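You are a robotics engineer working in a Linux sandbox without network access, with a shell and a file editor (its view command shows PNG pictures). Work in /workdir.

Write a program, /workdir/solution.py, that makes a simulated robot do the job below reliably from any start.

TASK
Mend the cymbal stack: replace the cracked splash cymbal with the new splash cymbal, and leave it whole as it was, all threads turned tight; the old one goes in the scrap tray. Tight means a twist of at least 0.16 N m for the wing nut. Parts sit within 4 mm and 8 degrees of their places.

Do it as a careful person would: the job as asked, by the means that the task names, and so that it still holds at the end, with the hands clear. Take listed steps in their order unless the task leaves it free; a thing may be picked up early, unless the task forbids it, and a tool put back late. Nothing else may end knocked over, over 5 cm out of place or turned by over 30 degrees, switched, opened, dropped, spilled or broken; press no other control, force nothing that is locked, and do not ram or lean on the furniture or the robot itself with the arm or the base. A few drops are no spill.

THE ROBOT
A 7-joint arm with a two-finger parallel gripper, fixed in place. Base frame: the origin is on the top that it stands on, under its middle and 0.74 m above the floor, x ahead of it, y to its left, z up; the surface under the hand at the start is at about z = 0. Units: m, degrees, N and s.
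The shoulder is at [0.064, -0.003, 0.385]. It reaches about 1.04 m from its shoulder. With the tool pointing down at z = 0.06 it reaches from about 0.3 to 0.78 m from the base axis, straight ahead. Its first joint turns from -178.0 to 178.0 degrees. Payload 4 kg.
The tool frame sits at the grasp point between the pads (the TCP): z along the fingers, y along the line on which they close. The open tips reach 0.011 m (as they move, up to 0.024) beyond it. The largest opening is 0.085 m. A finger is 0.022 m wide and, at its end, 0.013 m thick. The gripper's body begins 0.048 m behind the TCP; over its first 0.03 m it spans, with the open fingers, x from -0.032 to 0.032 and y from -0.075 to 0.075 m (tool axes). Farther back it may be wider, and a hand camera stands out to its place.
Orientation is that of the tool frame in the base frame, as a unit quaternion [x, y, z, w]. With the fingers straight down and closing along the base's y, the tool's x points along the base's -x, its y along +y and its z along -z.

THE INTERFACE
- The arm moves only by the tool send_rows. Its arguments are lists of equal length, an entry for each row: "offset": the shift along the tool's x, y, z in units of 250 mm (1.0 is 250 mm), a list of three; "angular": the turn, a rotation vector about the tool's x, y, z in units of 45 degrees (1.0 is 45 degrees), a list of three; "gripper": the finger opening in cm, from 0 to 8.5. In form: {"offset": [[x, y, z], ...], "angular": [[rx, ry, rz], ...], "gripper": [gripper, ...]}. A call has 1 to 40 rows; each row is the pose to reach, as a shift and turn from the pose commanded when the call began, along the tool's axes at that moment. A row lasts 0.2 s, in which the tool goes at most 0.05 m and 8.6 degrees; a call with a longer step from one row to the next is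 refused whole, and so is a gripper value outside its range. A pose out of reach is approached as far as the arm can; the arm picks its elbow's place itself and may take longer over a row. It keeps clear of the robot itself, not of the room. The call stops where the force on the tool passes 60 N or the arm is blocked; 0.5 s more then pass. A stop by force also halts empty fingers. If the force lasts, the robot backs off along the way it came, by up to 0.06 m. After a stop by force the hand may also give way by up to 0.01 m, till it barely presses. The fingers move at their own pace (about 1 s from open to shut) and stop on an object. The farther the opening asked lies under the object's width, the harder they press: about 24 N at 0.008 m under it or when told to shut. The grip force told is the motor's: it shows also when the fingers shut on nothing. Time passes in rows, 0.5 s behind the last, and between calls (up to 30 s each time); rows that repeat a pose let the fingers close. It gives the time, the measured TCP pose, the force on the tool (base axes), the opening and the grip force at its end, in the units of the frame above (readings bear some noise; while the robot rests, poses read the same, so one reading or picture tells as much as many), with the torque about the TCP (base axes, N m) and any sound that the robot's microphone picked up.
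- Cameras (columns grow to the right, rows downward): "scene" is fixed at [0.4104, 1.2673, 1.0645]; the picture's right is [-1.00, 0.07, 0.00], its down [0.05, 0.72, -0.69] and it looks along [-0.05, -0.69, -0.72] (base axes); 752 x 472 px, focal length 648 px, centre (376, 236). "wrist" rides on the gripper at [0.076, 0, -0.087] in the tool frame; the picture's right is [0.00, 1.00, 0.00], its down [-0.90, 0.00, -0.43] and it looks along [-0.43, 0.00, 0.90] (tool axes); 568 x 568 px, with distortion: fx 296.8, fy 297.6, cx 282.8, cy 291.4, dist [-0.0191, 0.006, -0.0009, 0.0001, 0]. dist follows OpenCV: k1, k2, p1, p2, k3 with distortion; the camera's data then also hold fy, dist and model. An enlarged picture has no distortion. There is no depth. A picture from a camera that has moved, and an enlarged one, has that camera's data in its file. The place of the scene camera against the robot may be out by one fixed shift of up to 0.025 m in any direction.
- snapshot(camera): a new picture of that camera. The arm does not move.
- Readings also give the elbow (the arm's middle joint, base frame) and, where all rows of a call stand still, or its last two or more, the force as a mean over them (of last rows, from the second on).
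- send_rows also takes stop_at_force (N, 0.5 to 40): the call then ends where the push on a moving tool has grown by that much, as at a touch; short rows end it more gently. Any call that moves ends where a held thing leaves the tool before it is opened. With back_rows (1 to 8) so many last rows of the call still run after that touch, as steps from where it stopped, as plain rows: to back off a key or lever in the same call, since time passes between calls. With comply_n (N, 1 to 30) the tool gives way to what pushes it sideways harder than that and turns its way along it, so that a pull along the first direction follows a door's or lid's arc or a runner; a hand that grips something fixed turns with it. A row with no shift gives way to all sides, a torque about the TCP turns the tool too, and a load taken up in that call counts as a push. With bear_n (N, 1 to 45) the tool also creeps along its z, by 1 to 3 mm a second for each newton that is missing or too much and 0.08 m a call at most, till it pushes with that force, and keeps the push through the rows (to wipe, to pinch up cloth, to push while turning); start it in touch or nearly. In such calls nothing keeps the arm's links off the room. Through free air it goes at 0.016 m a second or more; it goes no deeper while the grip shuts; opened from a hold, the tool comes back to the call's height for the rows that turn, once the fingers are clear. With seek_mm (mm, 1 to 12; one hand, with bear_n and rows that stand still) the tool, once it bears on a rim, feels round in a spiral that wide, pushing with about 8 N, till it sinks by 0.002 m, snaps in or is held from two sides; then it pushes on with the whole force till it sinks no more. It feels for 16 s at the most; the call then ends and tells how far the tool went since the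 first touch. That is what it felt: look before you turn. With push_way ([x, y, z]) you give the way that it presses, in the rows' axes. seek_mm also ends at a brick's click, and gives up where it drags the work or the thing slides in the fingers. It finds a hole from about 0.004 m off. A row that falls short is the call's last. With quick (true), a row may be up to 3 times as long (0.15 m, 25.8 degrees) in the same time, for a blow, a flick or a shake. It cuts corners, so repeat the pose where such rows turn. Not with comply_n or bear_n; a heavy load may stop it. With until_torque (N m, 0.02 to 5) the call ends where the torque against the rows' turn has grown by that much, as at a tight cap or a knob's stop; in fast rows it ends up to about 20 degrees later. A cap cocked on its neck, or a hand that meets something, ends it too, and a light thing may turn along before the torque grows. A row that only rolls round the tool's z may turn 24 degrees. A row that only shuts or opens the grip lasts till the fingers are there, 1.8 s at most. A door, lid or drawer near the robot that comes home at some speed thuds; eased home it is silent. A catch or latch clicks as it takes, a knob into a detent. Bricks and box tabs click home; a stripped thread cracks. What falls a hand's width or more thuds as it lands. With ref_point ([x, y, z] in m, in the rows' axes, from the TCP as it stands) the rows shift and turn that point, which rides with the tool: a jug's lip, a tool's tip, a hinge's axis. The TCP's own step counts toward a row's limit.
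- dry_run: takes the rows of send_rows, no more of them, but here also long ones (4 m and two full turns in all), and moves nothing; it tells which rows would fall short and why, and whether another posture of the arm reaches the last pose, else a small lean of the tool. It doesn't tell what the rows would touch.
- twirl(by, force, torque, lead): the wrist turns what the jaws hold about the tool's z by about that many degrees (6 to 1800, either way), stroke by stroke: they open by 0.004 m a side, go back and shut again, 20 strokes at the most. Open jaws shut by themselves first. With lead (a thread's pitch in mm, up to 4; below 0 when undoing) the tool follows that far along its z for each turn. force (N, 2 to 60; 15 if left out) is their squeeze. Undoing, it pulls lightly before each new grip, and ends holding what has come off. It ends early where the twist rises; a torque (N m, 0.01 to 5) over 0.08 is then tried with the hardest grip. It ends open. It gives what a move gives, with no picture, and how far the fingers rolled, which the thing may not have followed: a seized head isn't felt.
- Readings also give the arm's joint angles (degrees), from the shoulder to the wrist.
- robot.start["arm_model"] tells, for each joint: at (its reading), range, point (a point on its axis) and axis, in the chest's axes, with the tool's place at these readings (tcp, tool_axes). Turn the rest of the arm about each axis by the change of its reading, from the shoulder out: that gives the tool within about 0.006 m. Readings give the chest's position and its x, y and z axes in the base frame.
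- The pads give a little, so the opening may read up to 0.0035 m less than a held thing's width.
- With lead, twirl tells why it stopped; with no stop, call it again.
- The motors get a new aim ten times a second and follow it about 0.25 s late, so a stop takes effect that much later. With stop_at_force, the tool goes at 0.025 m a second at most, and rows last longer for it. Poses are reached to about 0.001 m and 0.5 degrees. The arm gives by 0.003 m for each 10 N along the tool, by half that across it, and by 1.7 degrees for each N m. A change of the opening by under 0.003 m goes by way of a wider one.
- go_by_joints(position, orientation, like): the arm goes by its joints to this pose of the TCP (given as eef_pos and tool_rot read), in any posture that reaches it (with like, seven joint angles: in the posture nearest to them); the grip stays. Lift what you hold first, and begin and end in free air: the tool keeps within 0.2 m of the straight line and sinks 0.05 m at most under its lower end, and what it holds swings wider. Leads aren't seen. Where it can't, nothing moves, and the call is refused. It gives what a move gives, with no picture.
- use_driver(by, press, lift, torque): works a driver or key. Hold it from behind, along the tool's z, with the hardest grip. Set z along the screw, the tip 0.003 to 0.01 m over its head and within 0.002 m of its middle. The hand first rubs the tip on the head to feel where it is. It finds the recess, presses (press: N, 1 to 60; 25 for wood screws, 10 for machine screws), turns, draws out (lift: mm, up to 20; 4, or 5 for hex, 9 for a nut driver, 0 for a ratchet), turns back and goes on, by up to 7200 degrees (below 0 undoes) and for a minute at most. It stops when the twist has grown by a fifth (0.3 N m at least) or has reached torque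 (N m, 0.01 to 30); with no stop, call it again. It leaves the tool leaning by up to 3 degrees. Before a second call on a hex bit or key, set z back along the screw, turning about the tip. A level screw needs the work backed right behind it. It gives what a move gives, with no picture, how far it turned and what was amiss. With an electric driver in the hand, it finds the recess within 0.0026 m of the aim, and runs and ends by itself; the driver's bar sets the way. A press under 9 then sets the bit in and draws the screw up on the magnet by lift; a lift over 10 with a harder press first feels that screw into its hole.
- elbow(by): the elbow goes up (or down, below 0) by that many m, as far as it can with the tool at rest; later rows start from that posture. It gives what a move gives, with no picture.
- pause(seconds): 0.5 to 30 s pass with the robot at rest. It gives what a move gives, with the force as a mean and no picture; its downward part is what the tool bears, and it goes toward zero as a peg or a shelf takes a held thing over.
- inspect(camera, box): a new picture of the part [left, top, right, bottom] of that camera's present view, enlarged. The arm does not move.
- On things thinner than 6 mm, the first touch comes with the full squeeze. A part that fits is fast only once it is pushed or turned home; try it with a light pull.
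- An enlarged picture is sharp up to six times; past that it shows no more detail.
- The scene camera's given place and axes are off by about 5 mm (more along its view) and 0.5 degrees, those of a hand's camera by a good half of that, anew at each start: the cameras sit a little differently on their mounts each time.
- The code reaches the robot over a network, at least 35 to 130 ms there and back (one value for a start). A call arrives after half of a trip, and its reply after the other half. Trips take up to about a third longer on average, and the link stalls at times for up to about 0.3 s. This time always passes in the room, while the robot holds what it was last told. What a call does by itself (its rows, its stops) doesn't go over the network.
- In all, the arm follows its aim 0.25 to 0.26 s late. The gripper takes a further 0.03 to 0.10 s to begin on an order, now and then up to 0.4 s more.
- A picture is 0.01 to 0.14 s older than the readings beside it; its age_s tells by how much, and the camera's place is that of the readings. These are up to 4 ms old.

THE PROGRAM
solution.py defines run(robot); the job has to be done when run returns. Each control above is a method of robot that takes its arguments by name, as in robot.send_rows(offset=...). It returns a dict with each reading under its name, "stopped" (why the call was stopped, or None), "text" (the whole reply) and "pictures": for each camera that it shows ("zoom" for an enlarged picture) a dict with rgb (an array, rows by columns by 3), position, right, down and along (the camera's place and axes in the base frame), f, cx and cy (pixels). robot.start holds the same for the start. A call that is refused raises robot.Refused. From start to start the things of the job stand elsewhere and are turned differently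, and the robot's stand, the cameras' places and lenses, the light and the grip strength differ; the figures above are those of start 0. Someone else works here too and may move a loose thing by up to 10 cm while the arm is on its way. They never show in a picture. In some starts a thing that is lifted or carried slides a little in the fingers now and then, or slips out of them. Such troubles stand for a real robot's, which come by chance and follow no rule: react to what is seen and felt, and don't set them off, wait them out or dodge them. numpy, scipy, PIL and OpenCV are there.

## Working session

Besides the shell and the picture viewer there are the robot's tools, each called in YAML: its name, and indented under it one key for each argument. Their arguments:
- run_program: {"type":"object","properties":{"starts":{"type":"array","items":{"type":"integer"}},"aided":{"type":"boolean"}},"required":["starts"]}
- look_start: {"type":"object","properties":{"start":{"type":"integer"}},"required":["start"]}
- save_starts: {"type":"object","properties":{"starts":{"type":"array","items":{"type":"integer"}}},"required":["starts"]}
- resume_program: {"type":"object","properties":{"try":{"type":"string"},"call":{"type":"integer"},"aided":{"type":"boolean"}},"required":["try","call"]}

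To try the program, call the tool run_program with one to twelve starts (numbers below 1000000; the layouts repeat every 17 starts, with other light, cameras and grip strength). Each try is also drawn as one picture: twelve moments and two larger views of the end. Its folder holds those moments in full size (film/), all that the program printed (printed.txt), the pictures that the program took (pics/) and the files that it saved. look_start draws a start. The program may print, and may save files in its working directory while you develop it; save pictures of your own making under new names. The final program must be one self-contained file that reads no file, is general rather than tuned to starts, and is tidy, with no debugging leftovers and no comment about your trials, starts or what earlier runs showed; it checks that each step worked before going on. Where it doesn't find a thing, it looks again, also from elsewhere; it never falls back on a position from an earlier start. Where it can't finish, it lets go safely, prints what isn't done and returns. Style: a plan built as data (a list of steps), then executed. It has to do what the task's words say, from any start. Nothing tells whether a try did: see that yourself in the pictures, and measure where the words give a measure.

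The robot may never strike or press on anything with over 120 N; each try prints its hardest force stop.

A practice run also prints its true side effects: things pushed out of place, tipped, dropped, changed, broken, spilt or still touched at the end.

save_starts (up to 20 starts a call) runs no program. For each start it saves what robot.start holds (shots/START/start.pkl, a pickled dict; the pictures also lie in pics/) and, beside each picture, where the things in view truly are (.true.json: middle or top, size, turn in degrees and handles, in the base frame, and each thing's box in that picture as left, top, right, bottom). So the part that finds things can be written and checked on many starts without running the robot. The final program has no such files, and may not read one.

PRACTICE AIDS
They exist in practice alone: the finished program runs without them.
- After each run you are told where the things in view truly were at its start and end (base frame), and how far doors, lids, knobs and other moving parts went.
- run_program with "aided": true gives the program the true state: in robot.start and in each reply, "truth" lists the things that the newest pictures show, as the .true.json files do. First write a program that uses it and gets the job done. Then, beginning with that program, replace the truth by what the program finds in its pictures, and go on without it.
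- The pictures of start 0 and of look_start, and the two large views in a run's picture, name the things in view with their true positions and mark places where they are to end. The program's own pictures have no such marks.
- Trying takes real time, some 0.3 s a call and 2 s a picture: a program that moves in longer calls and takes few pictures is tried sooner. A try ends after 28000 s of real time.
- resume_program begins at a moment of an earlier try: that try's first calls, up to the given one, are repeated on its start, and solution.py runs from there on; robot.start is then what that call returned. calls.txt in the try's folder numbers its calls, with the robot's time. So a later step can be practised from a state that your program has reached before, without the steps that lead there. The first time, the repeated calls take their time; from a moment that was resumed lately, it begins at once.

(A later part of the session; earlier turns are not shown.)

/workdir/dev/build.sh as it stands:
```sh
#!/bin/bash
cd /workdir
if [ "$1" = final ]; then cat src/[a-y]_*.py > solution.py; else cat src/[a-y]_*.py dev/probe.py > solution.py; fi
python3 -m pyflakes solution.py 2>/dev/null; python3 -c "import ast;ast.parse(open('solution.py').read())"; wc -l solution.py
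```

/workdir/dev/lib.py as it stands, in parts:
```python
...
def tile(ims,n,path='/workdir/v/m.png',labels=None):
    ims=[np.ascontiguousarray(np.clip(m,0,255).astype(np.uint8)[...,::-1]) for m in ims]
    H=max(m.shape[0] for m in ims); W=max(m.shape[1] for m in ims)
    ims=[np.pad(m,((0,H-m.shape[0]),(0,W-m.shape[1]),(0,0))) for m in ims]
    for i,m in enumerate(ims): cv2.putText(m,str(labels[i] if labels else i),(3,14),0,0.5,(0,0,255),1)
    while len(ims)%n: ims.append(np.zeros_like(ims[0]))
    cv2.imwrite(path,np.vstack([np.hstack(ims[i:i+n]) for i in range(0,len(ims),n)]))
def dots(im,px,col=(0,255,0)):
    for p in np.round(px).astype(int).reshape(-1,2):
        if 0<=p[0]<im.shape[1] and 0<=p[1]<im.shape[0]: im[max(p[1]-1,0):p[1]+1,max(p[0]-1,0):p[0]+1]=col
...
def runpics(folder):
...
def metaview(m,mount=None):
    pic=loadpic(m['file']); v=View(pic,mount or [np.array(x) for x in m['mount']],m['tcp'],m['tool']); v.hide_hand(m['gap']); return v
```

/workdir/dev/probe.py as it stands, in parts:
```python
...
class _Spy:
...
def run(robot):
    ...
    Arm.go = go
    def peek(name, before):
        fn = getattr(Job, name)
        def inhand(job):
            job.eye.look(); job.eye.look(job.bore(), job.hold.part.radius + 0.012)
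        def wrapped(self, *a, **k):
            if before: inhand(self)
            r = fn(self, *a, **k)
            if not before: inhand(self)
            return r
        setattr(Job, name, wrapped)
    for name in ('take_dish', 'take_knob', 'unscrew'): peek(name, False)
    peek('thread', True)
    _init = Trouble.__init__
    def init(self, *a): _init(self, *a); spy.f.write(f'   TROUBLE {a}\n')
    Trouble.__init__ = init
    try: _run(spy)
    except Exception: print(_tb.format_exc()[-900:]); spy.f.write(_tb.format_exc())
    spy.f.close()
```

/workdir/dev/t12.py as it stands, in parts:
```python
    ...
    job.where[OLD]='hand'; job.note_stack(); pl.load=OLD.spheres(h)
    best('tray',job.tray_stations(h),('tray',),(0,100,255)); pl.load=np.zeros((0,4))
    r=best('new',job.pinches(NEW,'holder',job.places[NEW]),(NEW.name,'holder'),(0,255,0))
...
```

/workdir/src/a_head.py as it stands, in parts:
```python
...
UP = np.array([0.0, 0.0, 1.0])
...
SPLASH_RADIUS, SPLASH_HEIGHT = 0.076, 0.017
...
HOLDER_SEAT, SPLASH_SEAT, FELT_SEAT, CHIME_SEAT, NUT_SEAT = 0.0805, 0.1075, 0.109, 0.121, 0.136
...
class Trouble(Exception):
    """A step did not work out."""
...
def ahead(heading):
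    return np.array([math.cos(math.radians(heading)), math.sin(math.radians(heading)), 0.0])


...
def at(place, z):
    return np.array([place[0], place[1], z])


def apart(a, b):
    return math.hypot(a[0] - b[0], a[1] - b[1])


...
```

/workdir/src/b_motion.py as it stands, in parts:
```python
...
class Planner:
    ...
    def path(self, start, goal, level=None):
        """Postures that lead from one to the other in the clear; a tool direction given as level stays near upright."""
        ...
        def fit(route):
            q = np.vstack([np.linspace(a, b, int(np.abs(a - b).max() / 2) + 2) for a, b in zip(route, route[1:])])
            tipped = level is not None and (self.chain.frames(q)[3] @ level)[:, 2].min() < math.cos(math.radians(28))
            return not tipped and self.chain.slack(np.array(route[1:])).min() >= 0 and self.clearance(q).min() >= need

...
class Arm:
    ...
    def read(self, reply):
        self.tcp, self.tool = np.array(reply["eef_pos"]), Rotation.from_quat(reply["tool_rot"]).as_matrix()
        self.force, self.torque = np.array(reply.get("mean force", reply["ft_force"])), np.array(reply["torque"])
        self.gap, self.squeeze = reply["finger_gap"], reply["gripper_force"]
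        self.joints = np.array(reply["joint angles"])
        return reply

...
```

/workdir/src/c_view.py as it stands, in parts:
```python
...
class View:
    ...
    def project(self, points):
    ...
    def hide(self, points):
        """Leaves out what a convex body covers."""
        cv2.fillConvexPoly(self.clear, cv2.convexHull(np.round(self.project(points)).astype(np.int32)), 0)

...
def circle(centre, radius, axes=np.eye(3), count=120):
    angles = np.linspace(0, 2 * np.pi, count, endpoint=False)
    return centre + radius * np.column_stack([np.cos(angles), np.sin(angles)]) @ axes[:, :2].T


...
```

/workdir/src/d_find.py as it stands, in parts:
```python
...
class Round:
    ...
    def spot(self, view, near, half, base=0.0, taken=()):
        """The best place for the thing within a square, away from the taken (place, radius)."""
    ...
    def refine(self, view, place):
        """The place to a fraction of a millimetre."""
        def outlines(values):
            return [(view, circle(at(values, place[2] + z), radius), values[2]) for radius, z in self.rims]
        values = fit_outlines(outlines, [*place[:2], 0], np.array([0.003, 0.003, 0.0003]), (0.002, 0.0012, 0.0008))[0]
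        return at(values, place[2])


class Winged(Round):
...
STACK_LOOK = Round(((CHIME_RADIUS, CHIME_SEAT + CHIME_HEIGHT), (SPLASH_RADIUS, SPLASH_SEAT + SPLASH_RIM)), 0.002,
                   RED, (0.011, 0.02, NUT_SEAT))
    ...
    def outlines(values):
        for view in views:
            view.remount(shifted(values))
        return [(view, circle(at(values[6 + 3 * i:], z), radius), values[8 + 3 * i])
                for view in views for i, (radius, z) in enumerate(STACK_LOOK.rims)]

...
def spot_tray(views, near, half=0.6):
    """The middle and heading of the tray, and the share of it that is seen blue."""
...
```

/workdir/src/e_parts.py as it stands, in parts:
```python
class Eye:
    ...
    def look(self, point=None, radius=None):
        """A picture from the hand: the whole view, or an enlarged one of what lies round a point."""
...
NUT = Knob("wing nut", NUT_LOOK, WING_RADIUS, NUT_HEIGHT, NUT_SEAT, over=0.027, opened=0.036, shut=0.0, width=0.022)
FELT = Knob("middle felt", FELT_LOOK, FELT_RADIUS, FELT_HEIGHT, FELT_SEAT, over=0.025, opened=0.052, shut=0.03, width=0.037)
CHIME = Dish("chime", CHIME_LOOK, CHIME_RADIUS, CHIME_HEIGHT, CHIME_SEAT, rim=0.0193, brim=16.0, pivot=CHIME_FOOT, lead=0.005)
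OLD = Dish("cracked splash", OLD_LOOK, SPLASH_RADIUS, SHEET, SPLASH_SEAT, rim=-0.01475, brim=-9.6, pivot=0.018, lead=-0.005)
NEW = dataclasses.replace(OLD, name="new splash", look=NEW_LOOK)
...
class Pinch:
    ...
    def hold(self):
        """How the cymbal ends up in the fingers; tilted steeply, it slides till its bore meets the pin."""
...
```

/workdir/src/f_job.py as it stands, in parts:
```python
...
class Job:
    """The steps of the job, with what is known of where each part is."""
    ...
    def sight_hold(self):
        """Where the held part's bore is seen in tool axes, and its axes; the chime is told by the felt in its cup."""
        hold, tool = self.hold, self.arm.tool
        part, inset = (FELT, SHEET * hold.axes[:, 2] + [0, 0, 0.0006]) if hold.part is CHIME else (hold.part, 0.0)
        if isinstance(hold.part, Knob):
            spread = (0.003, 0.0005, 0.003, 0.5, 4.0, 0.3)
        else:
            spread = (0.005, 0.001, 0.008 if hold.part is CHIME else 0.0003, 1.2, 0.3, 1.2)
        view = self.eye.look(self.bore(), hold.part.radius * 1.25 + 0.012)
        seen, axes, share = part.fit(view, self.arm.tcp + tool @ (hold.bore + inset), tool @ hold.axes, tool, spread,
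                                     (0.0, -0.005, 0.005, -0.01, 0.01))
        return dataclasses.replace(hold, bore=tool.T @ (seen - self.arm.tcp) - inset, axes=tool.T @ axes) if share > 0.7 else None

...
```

```bash
cd /workdir && sed -i 's/job.tray_stations(h)/job.tray_stations((h.side,))/' dev/t12.py && cat dev/t11.py && time python3 dev/t12.py
```

```text
__name__='x'
exec(open('/workdir/dev/t10.py').read())
def explain(pl,st,ignore):
    q=st.posture[None]; out=[]
    for place,axes in st.poses:
        for _ in range(3): q,_=pl.chain.follow(q,place[None],axes[None])
        c,r,l=pl.chain.spheres(q,pl.load)
        g=np.minimum(pl.room.distance(c),c[...,2])-r
        if out: g[:,l:]=pl.room.distance(c[:,l:],ignore)-r[l:]
        i=g[0].argmin(); out.append(f"{g[0,i]*1e3:.0f}@{i}")
    w=np.array([p-pl.chain.hand*a[:,2] for p,a in st.poses])
    return f"c{st.cost:.1f} gaps {out} slack {pl.chain.slack(q)[0]:.0f} q{q[0].round(0)} unseen {pl.room.lookup(pl.room.unseen,w).max():.1f}"
def draw(job,stations):
    room=job.room; n=room.table_margin.shape[0]
    im=np.zeros((n,n,3),np.float32); im[room.table_margin>0]=(90,110,100); im[room.unseen>0.5]+=(50,0,0); im[room.tall_distance==0]=(220,220,180)
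    im=cv2.resize(im,None,fx=2,fy=2,interpolation=0)
    P=lambda p: tuple(int(v) for v in (np.array(p[:2])-room.cells[0,0])/Room.CELL*2)
    cv2.rectangle(im,P(PLATFORM[0]),P(PLATFORM[1]),(60,60,60),-1)
    for ts in room.things.values():
        for c,r,_,_ in ts: cv2.circle(im,P(c),int(r/Room.CELL*2),(255,200,0),1)
    c,h=room.tray; cv2.polylines(im,[np.array([P(at(c,0)+TRAY_HALF*1.414*ahead(h+45+90*k)) for k in range(4)])],True,(0,80,255),1)
    for st,col in stations:
        q=st.posture[None]; p,a=min(st.poses,key=lambda x:x[0][2])
        for _ in range(3): q,_=job.planner.chain.follow(q,p[None],a[None])
        j=job.planner.chain.frames(q)[0][0]
        cv2.polylines(im,[np.array([P(x) for x in (j[1],j[3],j[5],p,p-0.1*a[:,2],p-0.1*a[:,2]+0.1*a[:,0])])],False,col,1)
    return im[::-1][100:-100,100:-100]
ims=[];lab=[]
for s,d,T in logs():
    if s not in (0,1,4,8,10,13,14,16): continue
    job=mkjob(s,d,T); pl=job.planner; rod=job.rod; sts=[]
    job.where[NUT]=job.where[CHIME]=job.where[FELT]='table'; job.note_stack()
    r=pl.rank([Station(p.poses(),p) for p in job.pinches(OLD,at(rod,OLD.seat),-3.,OLD.lead)],job.arm.joints,('stack',)); print(s,'old',explain(pl,r[0],('stack',))); sts.append((r[0],(255,0,0)))
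    r=pl.rank([Station(p.poses(),p) for p in job.pinches(NEW,job.places[NEW],3.,NEW.lead)],job.arm.joints,(NEW.name,'holder'))
    if r: print(s,'new',explain(pl,r[0],(NEW.name,'holder'))); sts.append((r[0],(0,255,0)))
    r=pl.rank(job.chime_stations((1,-1)),job.arm.joints); print(s,'chime',explain(pl,r[0],())); sts.append((r[0],(255,255,255)))
    ims.append(draw(job,sts)); lab.append(s)
tile(ims,4,labels=lab)
0 0 0.35  nut 0.5; chime 0.4 p16s-1; park 10.3 p40s-1; felt 1.0; old 3.4 p-3s-1; tray 0.4 p22s-1; new 6.4 p21s1; put 3.7 p-3s1; rechime 0.4 p40s-1; 22s
1 0 0.35  nut 0.6; chime 0.2 p16s-1; park 5.6 p40s-1; felt 1.0; old 0.8 p-3s-1; tray 1.4 p22s-1; new 0.9 p3s-1; put 0.5 p-3s-1; rechime 0.4 p40s-1; 19s
2 -1 0.35  nut 1.1; chime 0.4 p16s-1; park 4.2 p40s-1; felt 1.4; old 3.4 p-3s-1; tray 0.9 p22s-1; new 3.2 p15s-1; put 3.4 p-3s-1; rechime 0.4 p40s-1; 17s
3 0 0.36  nut 0.5; chime 0.4 p16s-1; park 5.2 p40s-1; felt 1.2; old 3.4 p-3s-1; tray 0.6 p22s-1; new 2.2 p9s-1; put 3.4 p-3s-1; rechime 0.4 p40s-1; 22s
4 0 0.35  nut 0.8; chime 0.4 p16s-1; park 4.3 p40s-1; felt 1.2; old 4.8 p-3s1; tray 1.0 p22s1; new 6.0 p21s-1; put 5.5 p3s-1; rechime 0.4 p40s-1; 17s
5 0 0.35  nut 0.5; chime 0.2 p16s-1; park 4.7 p40s-1; felt 1.3; old 1.4 p-3s-1; tray 1.0 p22s-1; new 1.3 p3s-1; put 1.3 p-3s-1; rechime 0.4 p40s-1; 21s
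6 0 0.35  nut 0.7; chime 0.2 p16s-1; park 11.0 p40s-1; felt 1.0; old 0.8 p-3s-1; tray 0.3 p22s-1; new 0.9 p3s-1; put 0.4 p-3s-1; rechime 2.4 p40s-1; 22s
7 0 0.35  nut 0.6; chime 0.2 p16s-1; park 11.9 p40s-1; felt 1.0; old 0.8 p-3s-1; tray 0.2 p22s-1; new 2.5 p3s-1; put 0.5 p-3s-1; rechime 0.4 p40s-1; 19s
8 -1 0.35  nut 0.9; chime 0.2 p16s-1; park 3.5 p40s-1; felt 1.2; old 0.8 p-3s-1; tray 0.2 p22s-1; new 1.2 p3s-1; put 0.5 p-3s-1; rechime 0.4 p40s-1; 18s
9 0 0.35  nut 0.7; chime 0.4 p16s-1; park 4.2 p40s-1; felt 1.2; old 4.1 p3s1; tray 0.8 p22s1; new 5.0 p21s-1; put 4.6 p3s-1; rechime 0.4 p40s-1; 19s
10 -1 0.36  nut 0.5; chime 0.2 p16s-1; park 7.4 p40s-1; felt 1.2; old 1.3 p-3s-1; tray 8.9 p17s-1; new 1.0 p3s-1; put 1.3 p-3s-1; rechime 0.4 p40s-1; 23s
11 0 0.35  nut 0.5; chime 0.2 p16s-1; park 3.7 p40s-1; felt 1.3; old 0.8 p-3s-1; tray 0.3 p22s-1; new 0.9 p3s-1; put 0.4 p-3s-1; rechime 0.4 p40s-1; 20s
12 0 0.36  nut 0.5; chime 0.2 p16s-1; park 4.1 p40s-1; felt 1.4; old 1.4 p-3s-1; tray 0.8 p22s-1; new 2.0 p9s-1; put 1.4 p-3s-1; rechime 0.4 p40s-1; 30s
13 -1 0.36  nut 0.5; chime 0.4 p16s-1; park 4.5 p40s-1; felt 0.6; old 3.4 p-3s-1; tray 0.5 p22s-1; new 2.2 p9s-1; put 3.4 p-3s-1; rechime 0.4 p40s-1; 32s
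14 0 0.35  nut 0.5; chime 0.8 p16s-1; park 3.7 p40s-1; felt 1.2; old 4.8 p3s-1; tray 0.6 p22s-1; new 2.2 p9s-1; put 4.8 p3s-1; rechime 0.4 p40s-1; 22s
15 -1 0.35  nut 1.1; chime 0.3 p16s-1; park 5.0 p40s-1; felt 1.1; old 2.3 p-3s-1; tray 0.2 p22s-1; new 2.5 p9s-1; put 2.3 p-3s-1; rechime 0.4 p40s-1; 18s
16 0 0.35  nut 0.5; chime 0.3 p16s-1; park 4.7 p40s-1; felt 1.0; old 2.3 p-3s-1; tray 0.2 p22s-1; new 1.5 p3s-1; put 2.3 p-3s-1; rechime 0.4 p40s-1; 20s
real	6m1.479s
user	5m57.268s
sys	0m4.344s
```

```bash
cd /workdir && cat > dev/t23.py <<'E'
import sys; sys.path.insert(0,'/workdir/dev')
from lib import *
import collections
C=collections.Counter()
for f in sorted(glob.glob('/workdir/runs/021_*')):
    for m in runpics(f): C[(m['who'],m['cam'])]+=1
for k,v in sorted(C.items()): print(k,v)
m=runpics('/workdir/runs/021_start18')[8]
for t in m['truth']: print(t)
E
python3 dev/t23.py; time python3 dev/t21.py
```

```text
('check>look_down>look', 'zoom') 18
('measure>look', 'zoom') 56
('screw_on>wrapped>inhand>look', 'wrist') 7
('screw_on>wrapped>inhand>look', 'zoom') 7
('stack>wrapped>inhand>look', 'wrist') 31
('stack>wrapped>inhand>look', 'zoom') 31
('survey>look_down>look', 'wrist') 24
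('survey>lookouts>room', 'scene') 12
('wrapped>inhand>look', 'wrist') 74
('wrapped>inhand>look', 'zoom') 74
('wrapped>take_dish>confirm>look', 'zoom') 23
('wrapped>take_dish>locate>look_down>look', 'zoom') 23
('wrapped>take_knob>confirm>look', 'zoom') 14
('wrapped>take_knob>locate>look_down>look', 'zoom') 14
{'name': 'cymbal stand', 'centre': [0.389, -0.361, 0.075], 'size': [0.12, 0.12, 0.15], 'yaw': 135.0, 'tilt': 0, 'foot_top_z': [0.0, 0.15]}
{'name': 'new splash cymbal', 'centre': [0.251, -0.172, 0.074], 'size': [0.152, 0.152, 0.017], 'yaw': 130.0, 'tilt': 0, 'foot_top_z': [0.065, 0.082]}
{'name': 'cup chime', 'centre': [0.389, -0.361, 0.131], 'size': [0.108, 0.108, 0.02], 'yaw': 135.0, 'tilt': 0, 'foot_top_z': [0.121, 0.141]}
{'name': 'cymbal felt', 'centre': [0.389, -0.361, 0.129], 'size': [0.038, 0.036, 0.012], 'yaw': 135.0, 'tilt': 0, 'foot_top_z': [0.123, 0.135]}
{'name': 'wing nut', 'centre': [0.39, -0.361, 0.2], 'size': [0.05, 0.022, 0.023], 'yaw': -64.0, 'tilt': 0, 'foot_top_z': [0.189, 0.212]}
{'name': 'cracked splash cymbal', 'centre': [0.389, -0.361, 0.101], 'size': [0.152, 0.152, 0.017], 'yaw': 135.0, 'tilt': 0, 'foot_top_z': [0.092, 0.109]}
{'name': 'scrap tray', 'top': [0.488, -0.587, 0.004], 'size': [0.19, 0.19], 'yaw': 135.0}
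{'name': 'cymbal holder', 'centre': [0.251, -0.172, 0.046], 'size': [0.1, 0.1, 0.091], 'yaw': 130.0, 'tilt': 0, 'foot_top_z': [0.0, 0.091]}
{'name': 'scrap tray', 'centre': [0.488, -0.587, 0.013], 'size': [0.2, 0.2, 0.025], 'yaw': 135.0, 'tilt': 0, 'foot_top_z': [0.0, 0.025]}
{'name': 'cymbal leaflet', 'centre': [0.018, -0.349, 0.133], 'size': [0.42, 0.193, 0.265], 'yaw': 133.0, 'tilt': 0, 'foot_top_z': [0.0, 0.265]}
('chime', 0) 26 med [-0.31 -0.02  0.38 -0.15 -0.    0.03  1.  ] 
      sd [0.44 0.4  0.71 0.23 0.01 0.42] max [1.32 0.76 1.44 0.39 0.02 0.95] minsh 0.95 prior sd [1.12 1.79 1.55]
('chime', 1) 26 med [-0.32 -0.02  0.08 -0.15 -0.    0.05  1.  ] 
      sd [0.47 0.4  0.85 0.22 0.01 0.41] max [1.1  0.87 1.65 0.48 0.02 0.95] minsh 0.95 prior sd [1.12 1.79 1.55]
('cracked splash', 0) 10 med [-0.31 -0.14  0.    0.11 -0.    0.43  0.99] 
      sd [0.41 0.18 0.   0.22 0.01 0.53] max [0.91 0.34 0.   0.47 0.01 1.16] minsh 0.75 prior sd [0.59 0.45 0.55]
('cracked splash', 1) 10 med [-0.29 -0.12 -0.03  0.13 -0.    0.41  1.  ] 
      sd [0.4  0.25 2.7  0.23 0.01 0.53] max [0.99 0.43 3.45 0.56 0.01 1.17] minsh 0.74 prior sd [0.59 0.45 0.55]
('middle felt', 0) 24 med [ 0.14 -0.04 -0.3  -0.01  0.3   0.    0.99] 
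      sd [0.49 0.38 0.5  0.04 0.39 0.  ] max [1.43 0.71 1.32 0.09 0.7  0.  ] minsh 0.80 prior sd [0.44 0.36 0.32]
('middle felt', 1) 24 med [-0.31 -0.04  0.12 -0.01 -0.13 -0.    0.99] 
      sd [0.76 0.37 0.88 0.04 0.69 0.  ] max [2.46 0.63 2.08 0.1  1.95 0.  ] minsh 0.79 prior sd [0.44 0.36 0.32]
('new splash', 0) 20 med [-0.03 -0.36  0.    0.25  0.    0.33  0.99] 
      sd [1.27 0.52 0.   0.16 0.01 0.57] max [4.59 1.01 0.01 0.5  0.01 0.84] minsh 0.72 prior sd [0.73 0.39 2.21]
('new splash', 1) 20 med [-0.01 -0.21  0.88  0.14  0.    0.33  0.99] 
      sd [1.01 0.46 2.26 0.13 0.01 0.61] max [4.29 1.13 3.91 0.34 0.01 0.91] minsh 0.75 prior sd [0.73 0.39 2.21]
('wing nut', 0) 24 med [ 0.11  0.   -0.62  0.01  0.26  0.    0.88] 
      sd [0.46 0.29 0.39 0.03 0.42 0.  ] max [1.2  0.62 1.12 0.06 1.08 0.  ] minsh 0.85 prior sd [0.47 0.27 0.36]
('wing nut', 1) 24 med [-1.25  0.01  0.92  0.   -1.23  0.    0.88] 
      sd [1.25 0.29 1.08 0.03 1.23 0.  ] max [3.97 0.64 3.31 0.06 3.88 0.  ] minsh 0.84 prior sd [0.47 0.27 0.36]
real	0m40.713s
user	0m40.780s
sys	0m0.096s
```

```bash
cd /workdir && cat > dev/t24.py <<'E'
import sys; sys.path.insert(0,'/workdir/dev')
from lib import *
P={p.name:p for p in (NEW,OLD,CHIME,FELT,NUT)}
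NAMES={NEW.name:('new splash cymbal',0.007),OLD.name:('cracked splash cymbal',0.007)}
ims=[];lab=[]
for f in sorted(glob.glob('/workdir/runs/021_*')):
    if f.endswith('25'): continue
    for m in [m for m in runpics(f) if m['hold'] and m['cam']=='zoom' and 'splash' in m['hold'][0]]:
        name=m['hold'][0]; T=m['tool']; A=T@np.array(m['hold'][2]); b=m['tcp']+T@np.array(m['hold'][1]); v=metaview(m)
        n,dz=NAMES[name]; t=min(m['T'][n],key=lambda t:np.linalg.norm(np.array(t['centre'])-b)); tb=np.array(t['centre'])+dz*A[:,2]
        part=P[name]
        p,A2,sh=part.fit(v,b,A,T,[0.005,0.001,0.0003,1.2,0.3,1.2],(0,-0.005,0.005,-0.01,0.01))
        e=(p-tb)@T*1e3
        print(f[-2:],name[:3],m['who'][:5],e,'%.2f'%sh,'prior',(b-tb)@T*1e3)
        if abs(e[0])>1.2 or sh<0.85:
            im=v.rgb.copy(); dots(im,v.project(p+part.outlines(v,p,A2)[0]@A2.T)); ims.append(cv2.resize(im,(530,530))); lab.append(f[-2:]+name[:3])
tile(ims,3,labels=lab)
E
python3 dev/t24.py
```

```text
17 cra wrapp [-0.6  -0.16 -0.83] 0.99 prior [-0.58  0.52 -0.83]
17 new wrapp [-0.1  -1.21 -4.44] 0.95 prior [ 0.62 -0.38 -4.45]
17 new stack [-1.93  0.19 -5.25] 0.94 prior [ 0.32  0.33 -5.25]
17 new stack [-1.84 -0.15 -4.44] 0.93 prior [ 0.64 -0.01 -4.44]
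17 new stack [-1.92  0.06 -5.14] 0.93 prior [ 0.6   0.21 -5.15]
18 cra wrapp [-0.41 -0.31 -0.68] 1.00 prior [ 0.14  0.07 -0.69]
21 cra wrapp [0.03 0.23 0.34] 0.74 prior [-0.06 -0.28  0.34]
21 new wrapp [ 0.08 -0.81 -3.86] 1.00 prior [-1.27  0.33 -3.88]
21 new stack [-0.55 -1.07 -3.7 ] 1.00 prior [-1.85  0.06 -3.71]
23 cra wrapp [-0.22 -0.19 -0.22] 1.00 prior [-1.36  0.4  -0.22]
23 new wrapp [-0.   -0.05 -0.63] 0.98 prior [-0.47  0.7  -0.64]
23 new stack [ 0.2   0.18 -0.68] 1.00 prior [-0.24  0.96 -0.69]
24 cra wrapp [-0.9   0.07 -0.1 ] 1.00 prior [-0.53  0.81 -0.11]
24 new wrapp [-0.47  0.23  0.4 ] 0.98 prior [-0.39  0.96  0.4 ]
24 new stack [-0.07 -0.51  0.46] 1.00 prior [0.02 0.21 0.45]
26 cra wrapp [ 0.44 -0.05 -0.3 ] 0.94 prior [ 0.31 -0.43 -0.31]
26 new wrapp [ 0.19 -0.79 -4.58] 1.00 prior [ 0.32  0.21 -4.59]
26 new stack [-0.26 -1.34 -4.38] 0.98 prior [-0.07 -0.35 -4.39]
26 new stack [-0.35 -0.85 -3.97] 0.98 prior [-0.01  0.14 -3.98]
26 new stack [ 0.38 -1.38 -4.02] 1.00 prior [ 0.6  -0.39 -4.04]
27 cra wrapp [-0.52 -0.15  0.46] 0.98 prior [-0.73  0.76  0.45]
27 new wrapp [ 0.14 -0.12 -0.3 ] 0.99 prior [ 0.29  0.66 -0.3 ]
27 new stack [-0.48 -0.81 -0.65] 0.98 prior [-0.36 -0.01 -0.65]
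28 cra wrapp [ 0.4  -0.4  -0.95] 1.00 prior [-0.58  0.28 -0.96]
28 new wrapp [ 0.18 -0.68 -0.08] 1.00 prior [ 0.9  -0.28 -0.08]
28 new stack [ 0.07 -0.34  0.19] 0.99 prior [0.98 0.05 0.18]
30 cra wrapp [-0.16 -0.26 -0.58] 0.99 prior [-1.71  0.45 -0.58]
31 cra wrapp [-0.51  0.12  0.79] 0.87 prior [-0.7  -0.47  0.79]
31 new wrapp [4.22 0.44 0.48] 0.70 prior [-1.08  0.21  0.48]
31 new stack [0.07 0.72 0.17] 1.00 prior [-0.61  0.23  0.16]
```

View /workdir/v/m.png

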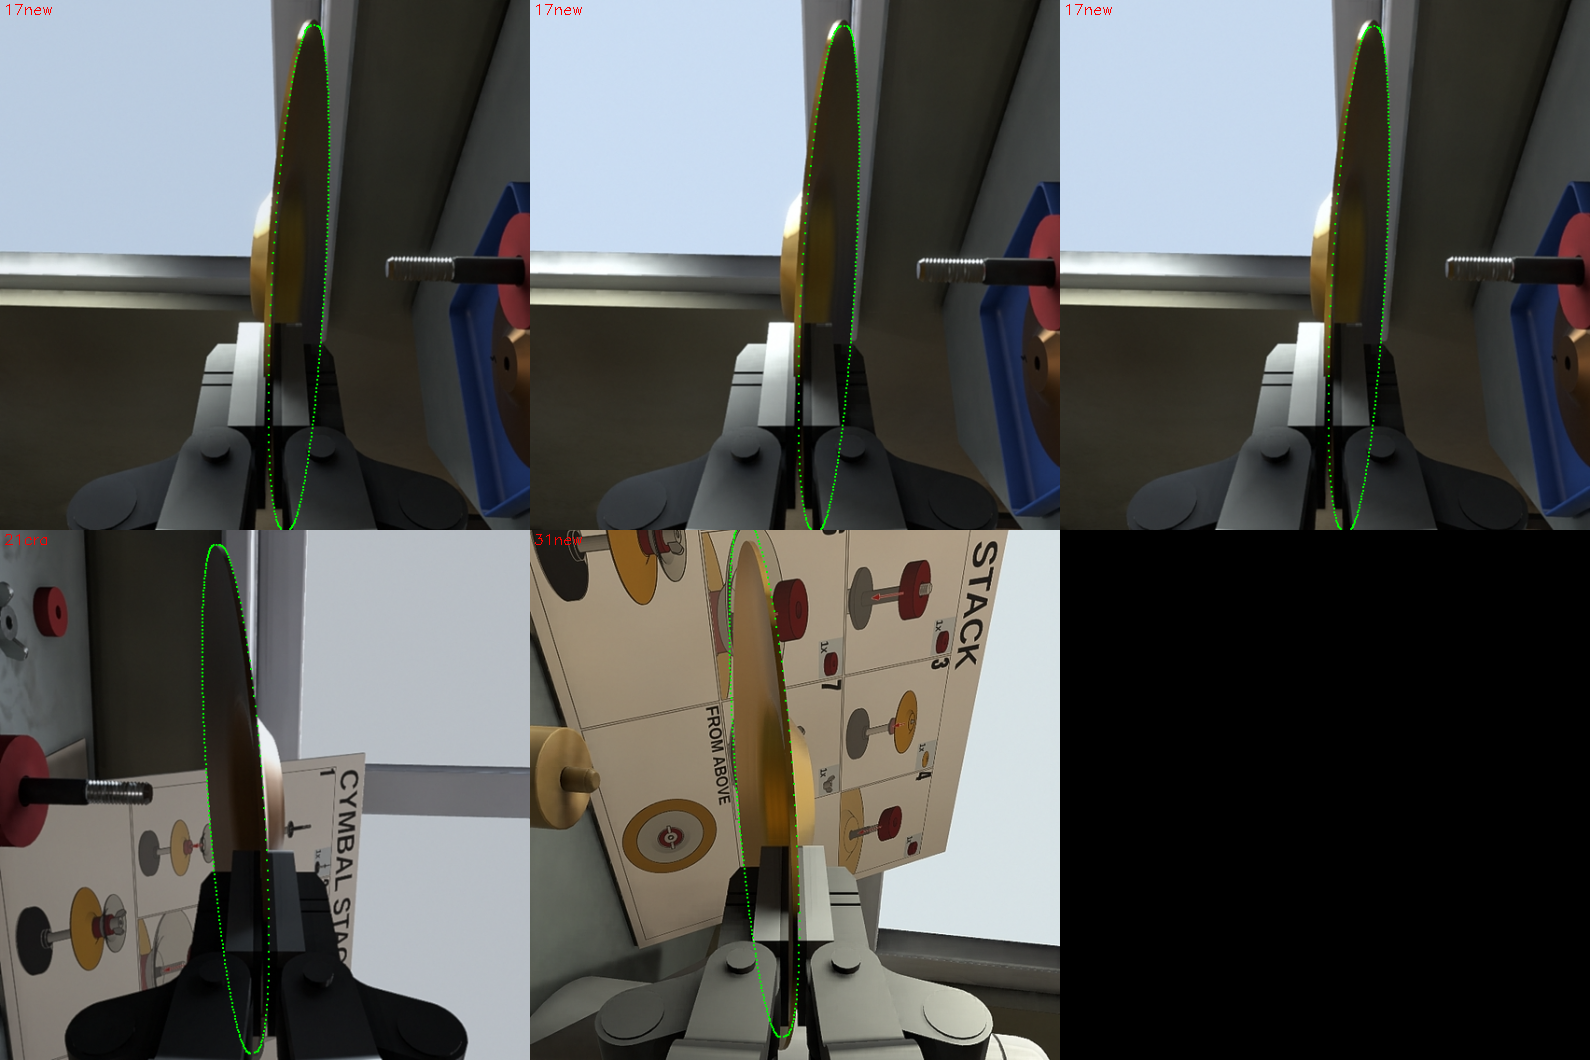

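```bash
cd /workdir && sed -i 's/axes=tool.T @ axes) if share > 0.7 else None/axes=tool.T @ axes) if share > 0.77 else None/' src/f_job.py && cat > dev/t25.py <<'E'
import sys; sys.path.insert(0,'/workdir/dev')
from lib import *
rng=np.random.default_rng(1)
N={'new splash cymbal':(NEW,0.007),'cup chime':(CHIME,-0.010),'cymbal felt':(FELT,-0.006),'wing nut':(NUT,-0.0115)}
R={}
for f in sorted(glob.glob('/workdir/runs/021_*')):
    for m in runpics(f):
        if 'confirm' not in m['who'] and 'locate' not in m['who']: continue
        v=metaview(m); H,W=v.rgb.shape[:2]
        c=[(np.linalg.norm(v.project(np.array(t['centre']))-[W/2,H/2]),t) for t in m['truth'] if t['name'] in N and (('dish' in m['who'])==isinstance(N[t['name']][0],Dish))]
        t=min(c,key=lambda x:x[0])[1]; part,dz=N[t['name']]; p=np.array(t['centre'])+dz*UP
        if p[2]<0.01: p[2]=0
        if 'confirm' in m['who']:
            out=[]
            for d in (0,0.002,0.007,0.012,0.03):
                g=p+d*ahead(rng.uniform(0,360))
                seen,_,sh=part.fit(v,g,np.eye(3),np.eye(3),(0.002,0.002,0.0005,0.7,0.7,0.1))
                out+=[sh,apart(seen,g)*1e3,apart(seen,p)*1e3]
            R.setdefault(('confirm',part.name),[]).append(out)
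        else:
            s=part.look.spot(v,p,0.01,p[2]); r=part.look.refine(v,s.place)
            s2=part.look.spot(v,p,0.125,p[2],[(p,0.03),(np.array(m['rod']),0.06)])
            R.setdefault(('locate',part.name),[]).append([s.score,apart(r,p)*1e3,s2.score,(s.heading-t['yaw']+90)%180-90])
for k,e in sorted(R.items()):
    print(k); print(np.array(e))
E
time python3 dev/t25.py
```

```text
('confirm', 'chime')
[[ 0.95  0.41  0.41  0.95  2.07  0.38  0.06  0.75  6.98  0.19  0.75 12.75  0.11  0.66 30.59]
 [ 1.    0.57  0.57  1.    2.43  0.48  0.82  6.09  1.19  0.15  0.44 11.6   0.16  0.45 29.58]
 [ 0.96  0.44  0.44  0.96  2.23  0.42  0.1   0.74  6.28  0.12  0.99 12.99  0.12  0.13 30.01]
 [ 0.95  0.35  0.35  0.96  2.17  0.32  0.18  1.26  5.79  0.05  0.31 11.7   0.14  0.22 29.83]
 [ 0.99  0.97  0.97  0.99  1.07  0.99  0.15  1.07  6.03  0.14  1.68 13.63  0.19  0.43 30.26]
 [ 0.99  0.76  0.76  0.91  1.99  1.49  0.28  3.19  3.89  0.1   0.28 12.04  0.25  0.62 29.4 ]
 [ 0.95  1.25  1.25  0.95  0.83  1.27  0.1   0.72  6.38  0.15  0.34 12.3   0.14  0.89 30.8 ]]
('confirm', 'middle felt')
[[ 1.    0.23  0.23  1.    1.93  0.23  0.05  0.35  6.68  0.08  1.27 10.73  0.01  0.15 29.85]
 [ 1.    0.42  0.42  1.    1.81  0.43  0.04  0.32  6.8   0.12  1.43 13.43  0.    0.07 30.06]
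 [ 1.    0.2   0.2   1.    1.91  0.2   0.04  0.18  6.82  0.12  1.52 13.52  0.01  0.29 30.26]
 [ 1.    0.16  0.16  1.    1.83  0.19  0.1   0.61  6.41  0.13  1.7  13.7   0.    0.15 29.87]
 [ 1.    0.78  0.78  1.    2.44  0.76  0.03  0.26  6.77  0.06  0.68 11.34  0.    0.   30.  ]
 [ 1.    0.38  0.38  1.    1.69  0.41  0.04  0.58  6.59  0.01  0.33 11.81  0.    0.06 30.06]
 [ 1.    0.24  0.24  1.    2.21  0.21  0.05  0.36  6.64  0.12  1.48 13.48  0.01  0.13 30.02]]
('confirm', 'new splash')
[[ 0.91  2.    2.    0.91  0.3   2.14  0.52  1.69  5.34  0.08  0.31 11.97  0.23  0.49 29.55]
 [ 0.82  1.36  1.36  0.72  2.68  0.71  0.22  0.75  6.38  0.23  0.15 11.9   0.27  0.55 30.48]
 [ 0.83  1.27  1.27  0.82  2.05  1.58  0.38  1.67  5.62  0.17  0.44 12.27  0.24  0.32 30.32]
 [ 0.82  1.52  1.52  0.84  1.58  0.86  0.69  2.2   4.86  0.14  0.8  11.53  0.11  0.44 30.44]
 [ 0.9   1.4   1.4   0.9   0.84  1.48  0.37  1.04  5.97  0.31  0.78 11.64  0.22  0.2  29.94]
 [ 0.87  0.98  0.98  0.87  1.86  1.06  0.33  1.26  5.84  0.28  0.61 11.67  0.2   0.38 30.33]
 [ 0.78  0.81  0.81  0.8   0.62  1.38  0.39  1.27  5.96  0.26  0.38 12.11  0.2   0.15 30.  ]
 [ 0.8   1.45  1.45  0.79  2.89  0.89  0.52  2.05  5.25  0.28  0.51 11.54  0.17  0.97 29.15]
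 [ 0.21  0.08  0.08  0.22  0.19  2.11  0.47  1.67  7.61  0.33  0.81 12.75  0.14  0.32 29.85]
 [ 0.91  1.8   1.8   0.94  3.31  1.47  0.52  1.97  5.08  0.11  0.24 11.92  0.33  0.4  30.29]
 [ 0.86  0.96  0.96  0.85  2.71  0.74  0.33  1.24  6.03  0.23  0.04 11.99  0.18  0.46 30.4 ]
 [ 0.82  0.81  0.81  0.81  1.45  1.16  0.31  0.53  6.48  0.16  0.31 12.12  0.17  0.3  29.7 ]
 [ 0.58  1.38  1.38  0.59  2.76  0.81  0.4   1.91  5.09  0.08  0.14 11.97  0.22  0.2  29.8 ]
 [ 0.59  1.48  1.48  0.59  2.57  1.35  0.35  1.11  5.91  0.28  0.45 12.34  0.09  0.5  29.61]
 [ 0.61  1.72  1.72  0.62  1.21  2.17  0.28  0.5   6.56  0.2   0.86 11.56  0.21  0.58 30.51]
 [ 0.75  1.2   1.2   0.84  1.16  0.87  0.3   1.37  5.71  0.2   0.84 11.87  0.12  0.41 29.83]]
('confirm', 'wing nut')
[[ 0.93  0.5   0.5   0.93  2.1   0.5   0.22  0.48  7.11  0.32  1.17 12.21  0.02  0.23 29.78]
 [ 0.94  0.07  0.07  0.94  1.91  0.09  0.47  0.59  6.74  0.19  0.79 12.69  0.07  1.06 29.07]
 [ 0.94  0.29  0.29  0.94  2.24  0.25  0.49  0.49  6.79  0.15  1.58 13.37  0.    0.   30.  ]
 [ 0.94  0.47  0.47  0.95  1.92  0.47  0.39  0.52  6.48  0.13  0.36 12.34  0.    0.   30.  ]
 [ 0.94  0.47  0.47  0.94  1.53  0.49  0.22  0.13  7.09  0.11  0.4  11.94  0.1   0.51 29.49]
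 [ 0.95  0.51  0.51  0.95  1.46  0.54  0.27  0.65  6.35  0.04  0.24 12.12  0.04  0.4  30.12]
 [ 0.93  0.39  0.39  0.93  1.59  0.41  0.45  0.94  6.69  0.22  0.61 12.54  0.    0.02 29.98]]
('locate', 'chime')
[[  0.7    0.51   0.34  -6.  ]
 [  0.83   0.61   0.25 -57.  ]
 [  0.95   0.73   0.29  18.  ]
 [  0.85   0.08   0.29  30.  ]
 [  0.78   0.95   0.34 -84.  ]
 [  0.77   0.49   0.29  29.  ]
 [  0.87   0.88   0.24 -47.  ]]
('locate', 'middle felt')
[[  0.96   0.35   0.08   0.  ]
 [  0.87   0.79   0.17  -2.  ]
 [  0.89   0.71   0.15 -16.  ]
 [  0.87   0.63   0.16 -45.  ]
 [  0.91   0.5    0.05  29.  ]
 [  0.89   0.19   0.15 -75.  ]
 [  0.94   0.79   0.87 -61.  ]]
('locate', 'new splash')
[[  0.95   0.27   0.26 -30.  ]
 [  0.95   0.41   0.25  50.  ]
 [  0.95   0.39   0.25  50.  ]
 [  0.95   0.14   0.25  50.  ]
 [  0.95   1.67   0.34 -41.  ]
 [  0.95   0.62   0.19  73.  ]
 [  0.95   0.26   0.24  23.  ]
 [  0.95   0.33   0.23  23.  ]
 [  0.94   3.05   0.23  -2.  ]
 [  0.94   0.53   0.38 -23.  ]
 [  0.91   0.61   0.2  -74.  ]
 [  0.96   0.49   0.35  43.  ]
 [  0.93   0.47   0.21 -44.  ]
 [  0.93   1.03   0.21 -44.  ]
 [  0.93   0.95   0.21 -44.  ]
 [  0.94   0.75   0.27 -44.  ]]
('locate', 'wing nut')
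[[ 0.65  0.52  0.33 -1.  ]
 [ 0.65  0.28  0.34 -2.  ]
 [ 0.68  0.52  0.3  -1.  ]
 [ 0.7   0.37  0.31 -2.  ]
 [ 0.72  0.78  0.31  1.  ]
 [ 0.76  0.12  0.29 -2.  ]
 [ 0.69  1.13  0.31 -2.  ]]
real	0m41.000s
user	0m39.758s
sys	0m1.445s
```

```bash
cd /workdir && cat > dev/t26.py <<'E'
import sys; sys.path.insert(0,'/workdir/dev')
from lib import *
for f in sorted(glob.glob('/workdir/runs/021_*')):
    M=runpics(f); 
    vs=[m for m in M if m['who'].startswith('survey>look_down')]
    tt=[t for m in M for t in m['truth'] if t['name']=='scrap tray' and 'centre' in t][0]
    rod=np.array([t for m in M for t in m['truth'] if t['name']=='cymbal stand'][0]['centre'])*[1,1,0]
    views=[metaview(m) for m in vs]
    for view in views: view.hide(np.vstack([circle(at(rod, z), SPLASH_RADIUS + 0.006, count=24) for z in (0.085, 0.115)]))
    s=spot_tray(views,rod)
    print(f[-2:],'tray %.2f'%s.score,(s.place-tt['centre'])[:2]*1e3,(s.heading-tt['yaw']+45)%90-45,end=' | ')
    for m in M:
        if m['who'].startswith('check') and 'wing nut' in m['T']:
            v=metaview(m); r=np.array(m['rod']); n=NUT.look.spot(v,r,0.01,NUT_SEAT)
            print('stack %.2f nut %.2f'%(STACK_LOOK.spot(v,r,0.01).score,n.score),(n.heading-m['T']['wing nut'][0]['yaw']+90)%180-90,end='; ')
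    mm=[m for m in M if m['who'].startswith('measure')]
    last=[m for m in M if not m['who'].startswith(('measure','survey'))]
    if last:
      for m in mm[:4]:
        v=metaview(m,[np.array(x) for x in last[0]['mount']]); n=NUT.look.spot(v,np.array(last[0]['rod']),0.003,NUT_SEAT)
        print('%.2f/%d'%(n.score,(n.heading-m['T']['wing nut'][0]['yaw']+90)%180-90),end=' ')
    print()
E
time python3 dev/t26.py
```

```text
17 tray 0.83 [ 0.  -1.5] 0.0 | 0.62/3 0.58/3 0.65/3 0.38/15 
18 tray 0.87 [ 1.5 -2.5] 0.0 | 0.48/3 0.66/3 0.58/3 0.40/-3 
19 tray 0.84 [ 3. -1.] 0.0 | 
21 tray 0.87 [ 0. -1.] 0.0 | stack 0.93 nut 0.55 1.0; stack 0.92 nut 0.53 1.0; stack 0.92 nut 0.53 1.0; 0.62/3 0.60/-3 0.64/-3 0.46/-3 
23 tray 0.89 [3. 2.] 0.0 | stack 0.92 nut 0.60 0.0; stack 0.91 nut 0.62 0.0; stack 0.91 nut 0.61 0.0; 0.51/3 0.61/3 0.50/3 0.38/-3 
24 tray 0.86 [-0.5  2.5] 0.0 | stack 0.93 nut 0.52 -3.0; stack 0.92 nut 0.46 -3.0; stack 0.92 nut 0.46 -3.0; 0.47/3 0.61/-3 0.56/3 0.46/-3 
25 tray 0.83 [0. 3.] -1.0 | 0.20/-12 0.63/0 0.70/0 0.41/0 
26 tray 0.84 [4. 2.] -1.0 | 0.64/-3 0.48/3 0.64/3 0.43/15 
27 tray 0.66 [ 0. -1.] 0.0 | stack 0.92 nut 0.47 0.0; stack 0.91 nut 0.45 0.0; stack 0.91 nut 0.45 0.0; 0.54/0 0.61/0 0.51/0 0.42/0 
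28 tray 0.85 [-1. -3.] 1.0 | stack 0.93 nut 0.63 0.0; stack 0.93 nut 0.64 0.0; stack 0.93 nut 0.64 0.0; 0.64/3 0.57/-3 0.49/-3 0.46/-3 
30 tray 0.85 [-3.  0.] 0.0 | 0.55/-3 0.59/3 0.66/-3 0.39/15 
31 tray 0.80 [-3.  0.] 1.0 | stack 0.90 nut 0.50 -3.0; stack 0.90 nut 0.52 -3.0; stack 0.90 nut 0.52 -3.0; 0.57/3 0.58/3 0.62/-3 0.42/-15 
real	0m49.849s
user	0m49.511s
sys	0m0.684s
```

```bash
cd /workdir && python3 - <<'E'
s=open('dev/probe.py').read()
a=s.index("    def peek(name, before):"); b=s.index("    _init = Trouble.__init__")
s=s[:a]+'''    _sh = Job.sight_hold
    def sh(self):
        r = _sh(self); spy.f.write(f'   sight {self.hold.part.name} ' + ('None' if r is None else str(np.round((r.bore - self.hold.bore) * 1e3, 1).tolist())) + '\\n'); return r
    Job.sight_hold = sh
'''+s[b:]
open('dev/probe.py','w').write(s)
E
dev/build.sh
```

```text
1632 solution.py
```

run_program:
  starts: [32,33,37]
  aided: true

```text
start 32: the program ran to its end; ended at 220 s after 115 calls; force stops 0; side effects: stack bell is still touched; picture: runs/022_start32/film.png
truly, at the start (base frame, m): cymbal stand middle [0.361, 0.318, 0.075], turned -135.0 degrees; new splash cymbal middle [0.213, 0.187, 0.074], turned -115.0 degrees; cymbal felt middle [0.361, 0.318, 0.115], turned -135.0 degrees; cup chime middle [0.361, 0.318, 0.131], turned -135.0 degrees; cymbal felt middle [0.361, 0.318, 0.129], turned -135.0 degrees; wing nut middle [0.361, 0.318, 0.147], turned -135.0 degrees; cracked splash cymbal middle [0.361, 0.318, 0.101], turned -135.0 degrees; scrap tray top [0.622, 0.406, 0.004], turned -135.0 degrees; cymbal holder middle [0.213, 0.187, 0.046], turned -115.0 degrees
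truly, at the end (base frame, m): cymbal stand middle [0.361, 0.318, 0.075], turned -135.0 degrees; new splash cymbal middle [0.213, 0.187, 0.074], turned -115.0 degrees; cymbal felt middle [0.361, 0.318, 0.115], turned -135.0 degrees; cup chime middle [0.36, 0.318, 0.209], turned -135.0 degrees; cymbal felt middle [0.36, 0.318, 0.207], turned -135.0 degrees; wing nut middle [0.461, 0.494, 0.012], turned -67.0 degrees; cracked splash cymbal middle [0.361, 0.318, 0.101], turned -135.0 degrees; scrap tray top [0.622, 0.406, 0.004], turned -135.0 degrees; cymbal holder middle [0.213, 0.187, 0.046], turned -115.0 degrees; scrap tray middle [0.622, 0.406, 0.013], turned -135.0 degrees; cymbal leaflet middle [0.373, -0.018, 0.133], turned -136.0 degrees
take off the chime with the top felt: no clear way for the arm
take off the chime with the top felt: no clear way for the arm
take off the chime with the top felt: no clear way for the arm
take off the chime with the top felt: no clear way for the arm
take off the chime with the top felt: no clear way for the arm
let go: no clear way for the arm
let go: no clear way for the arm
let go: no clear way for the arm
let go: no clear way for the arm
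let go: no clear way for the arm
Not done: take off the chime with the top felt; take off the middle felt; put the cracked splash in the scrap tray; see that it lies in the tray; put the new splash on the rod; put the middle felt back; put the chime back with the top felt; set the wing nut on the rod; start it on its thread; turn the wing nut tight; see that the stack is whole

start 33: the program ran to its end; ended at 791 s after 452 calls; force stops 0; side effects: none; picture: runs/022_start33/film.png
truly, at the start (base frame, m): cymbal stand middle [0.361, 0.318, 0.075], turned -135.0 degrees; new splash cymbal middle [0.245, 0.161, 0.074], turned -152.0 degrees; cup chime middle [0.361, 0.318, 0.131], turned -135.0 degrees; cymbal felt middle [0.361, 0.318, 0.129], turned -135.0 degrees; wing nut middle [0.361, 0.318, 0.147], turned -135.0 degrees; cracked splash cymbal middle [0.361, 0.318, 0.101], turned -135.0 degrees; scrap tray top [0.614, 0.414, 0.004], turned -131.0 degrees; cymbal leaflet middle [0.33, -0.078, 0.133], turned -137.0 degrees; cymbal holder middle [0.245, 0.161, 0.046], turned -152.0 degrees
truly, at the end (base frame, m): cymbal stand middle [0.36, 0.317, 0.075], turned -135.0 degrees; new splash cymbal middle [0.359, 0.316, 0.101], turned -113.0 degrees; cup chime middle [0.359, 0.317, 0.131], turned -126.0 degrees; cymbal felt middle [0.36, 0.317, 0.129], turned -125.0 degrees; wing nut middle [0.36, 0.317, 0.147], turned -52.0 degrees; cracked splash cymbal middle [0.624, 0.401, 0.013], turned -148.0 degrees; scrap tray top [0.614, 0.414, 0.004], turned -131.0 degrees; cymbal holder middle [0.245, 0.161, 0.046], turned -152.0 degrees; scrap tray middle [0.614, 0.414, 0.013], turned -131.0 degrees
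put the new splash on the rod: the stand is no longer where it was
put the middle felt back: the middle felt does not seat
Done.

start 37: the program ran to its end; ended at 643 s after 351 calls; force stops 0; side effects: none; picture: runs/022_start37/film.png
truly, at the start (base frame, m): cymbal stand middle [0.361, 0.389, 0.075], turned -135.0 degrees; new splash cymbal middle [0.265, 0.222, 0.074], turned -124.0 degrees; cymbal felt middle [0.361, 0.389, 0.115], turned -135.0 degrees; cup chime middle [0.361, 0.389, 0.131], turned -135.0 degrees; cymbal felt middle [0.361, 0.389, 0.129], turned -135.0 degrees; wing nut middle [0.361, 0.389, 0.147], turned -135.0 degrees; cracked splash cymbal middle [0.361, 0.389, 0.101], turned -135.0 degrees; scrap tray top [0.632, 0.5, 0.004], turned -145.0 degrees; cymbal holder middle [0.265, 0.222, 0.046], turned -124.0 degrees; cymbal leaflet middle [0.353, 0.014, 0.133], turned -135.0 degrees
truly, at the end (base frame, m): cymbal stand middle [0.361, 0.389, 0.075], turned -135.0 degrees; new splash cymbal middle [0.361, 0.389, 0.101], turned -87.0 degrees; cymbal felt middle [0.361, 0.388, 0.115], turned 120.0 degrees; cup chime middle [0.361, 0.389, 0.131], turned -131.0 degrees; cymbal felt middle [0.361, 0.389, 0.129], turned -131.0 degrees; wing nut middle [0.361, 0.389, 0.147], turned -95.0 degrees; cracked splash cymbal middle [0.65, 0.498, 0.013], turned -108.0 degrees; scrap tray top [0.632, 0.5, 0.004], turned -145.0 degrees; cymbal holder middle [0.265, 0.222, 0.046], turned -124.0 degrees; scrap tray middle [0.632, 0.5, 0.013], turned -145.0 degrees
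Done.
```

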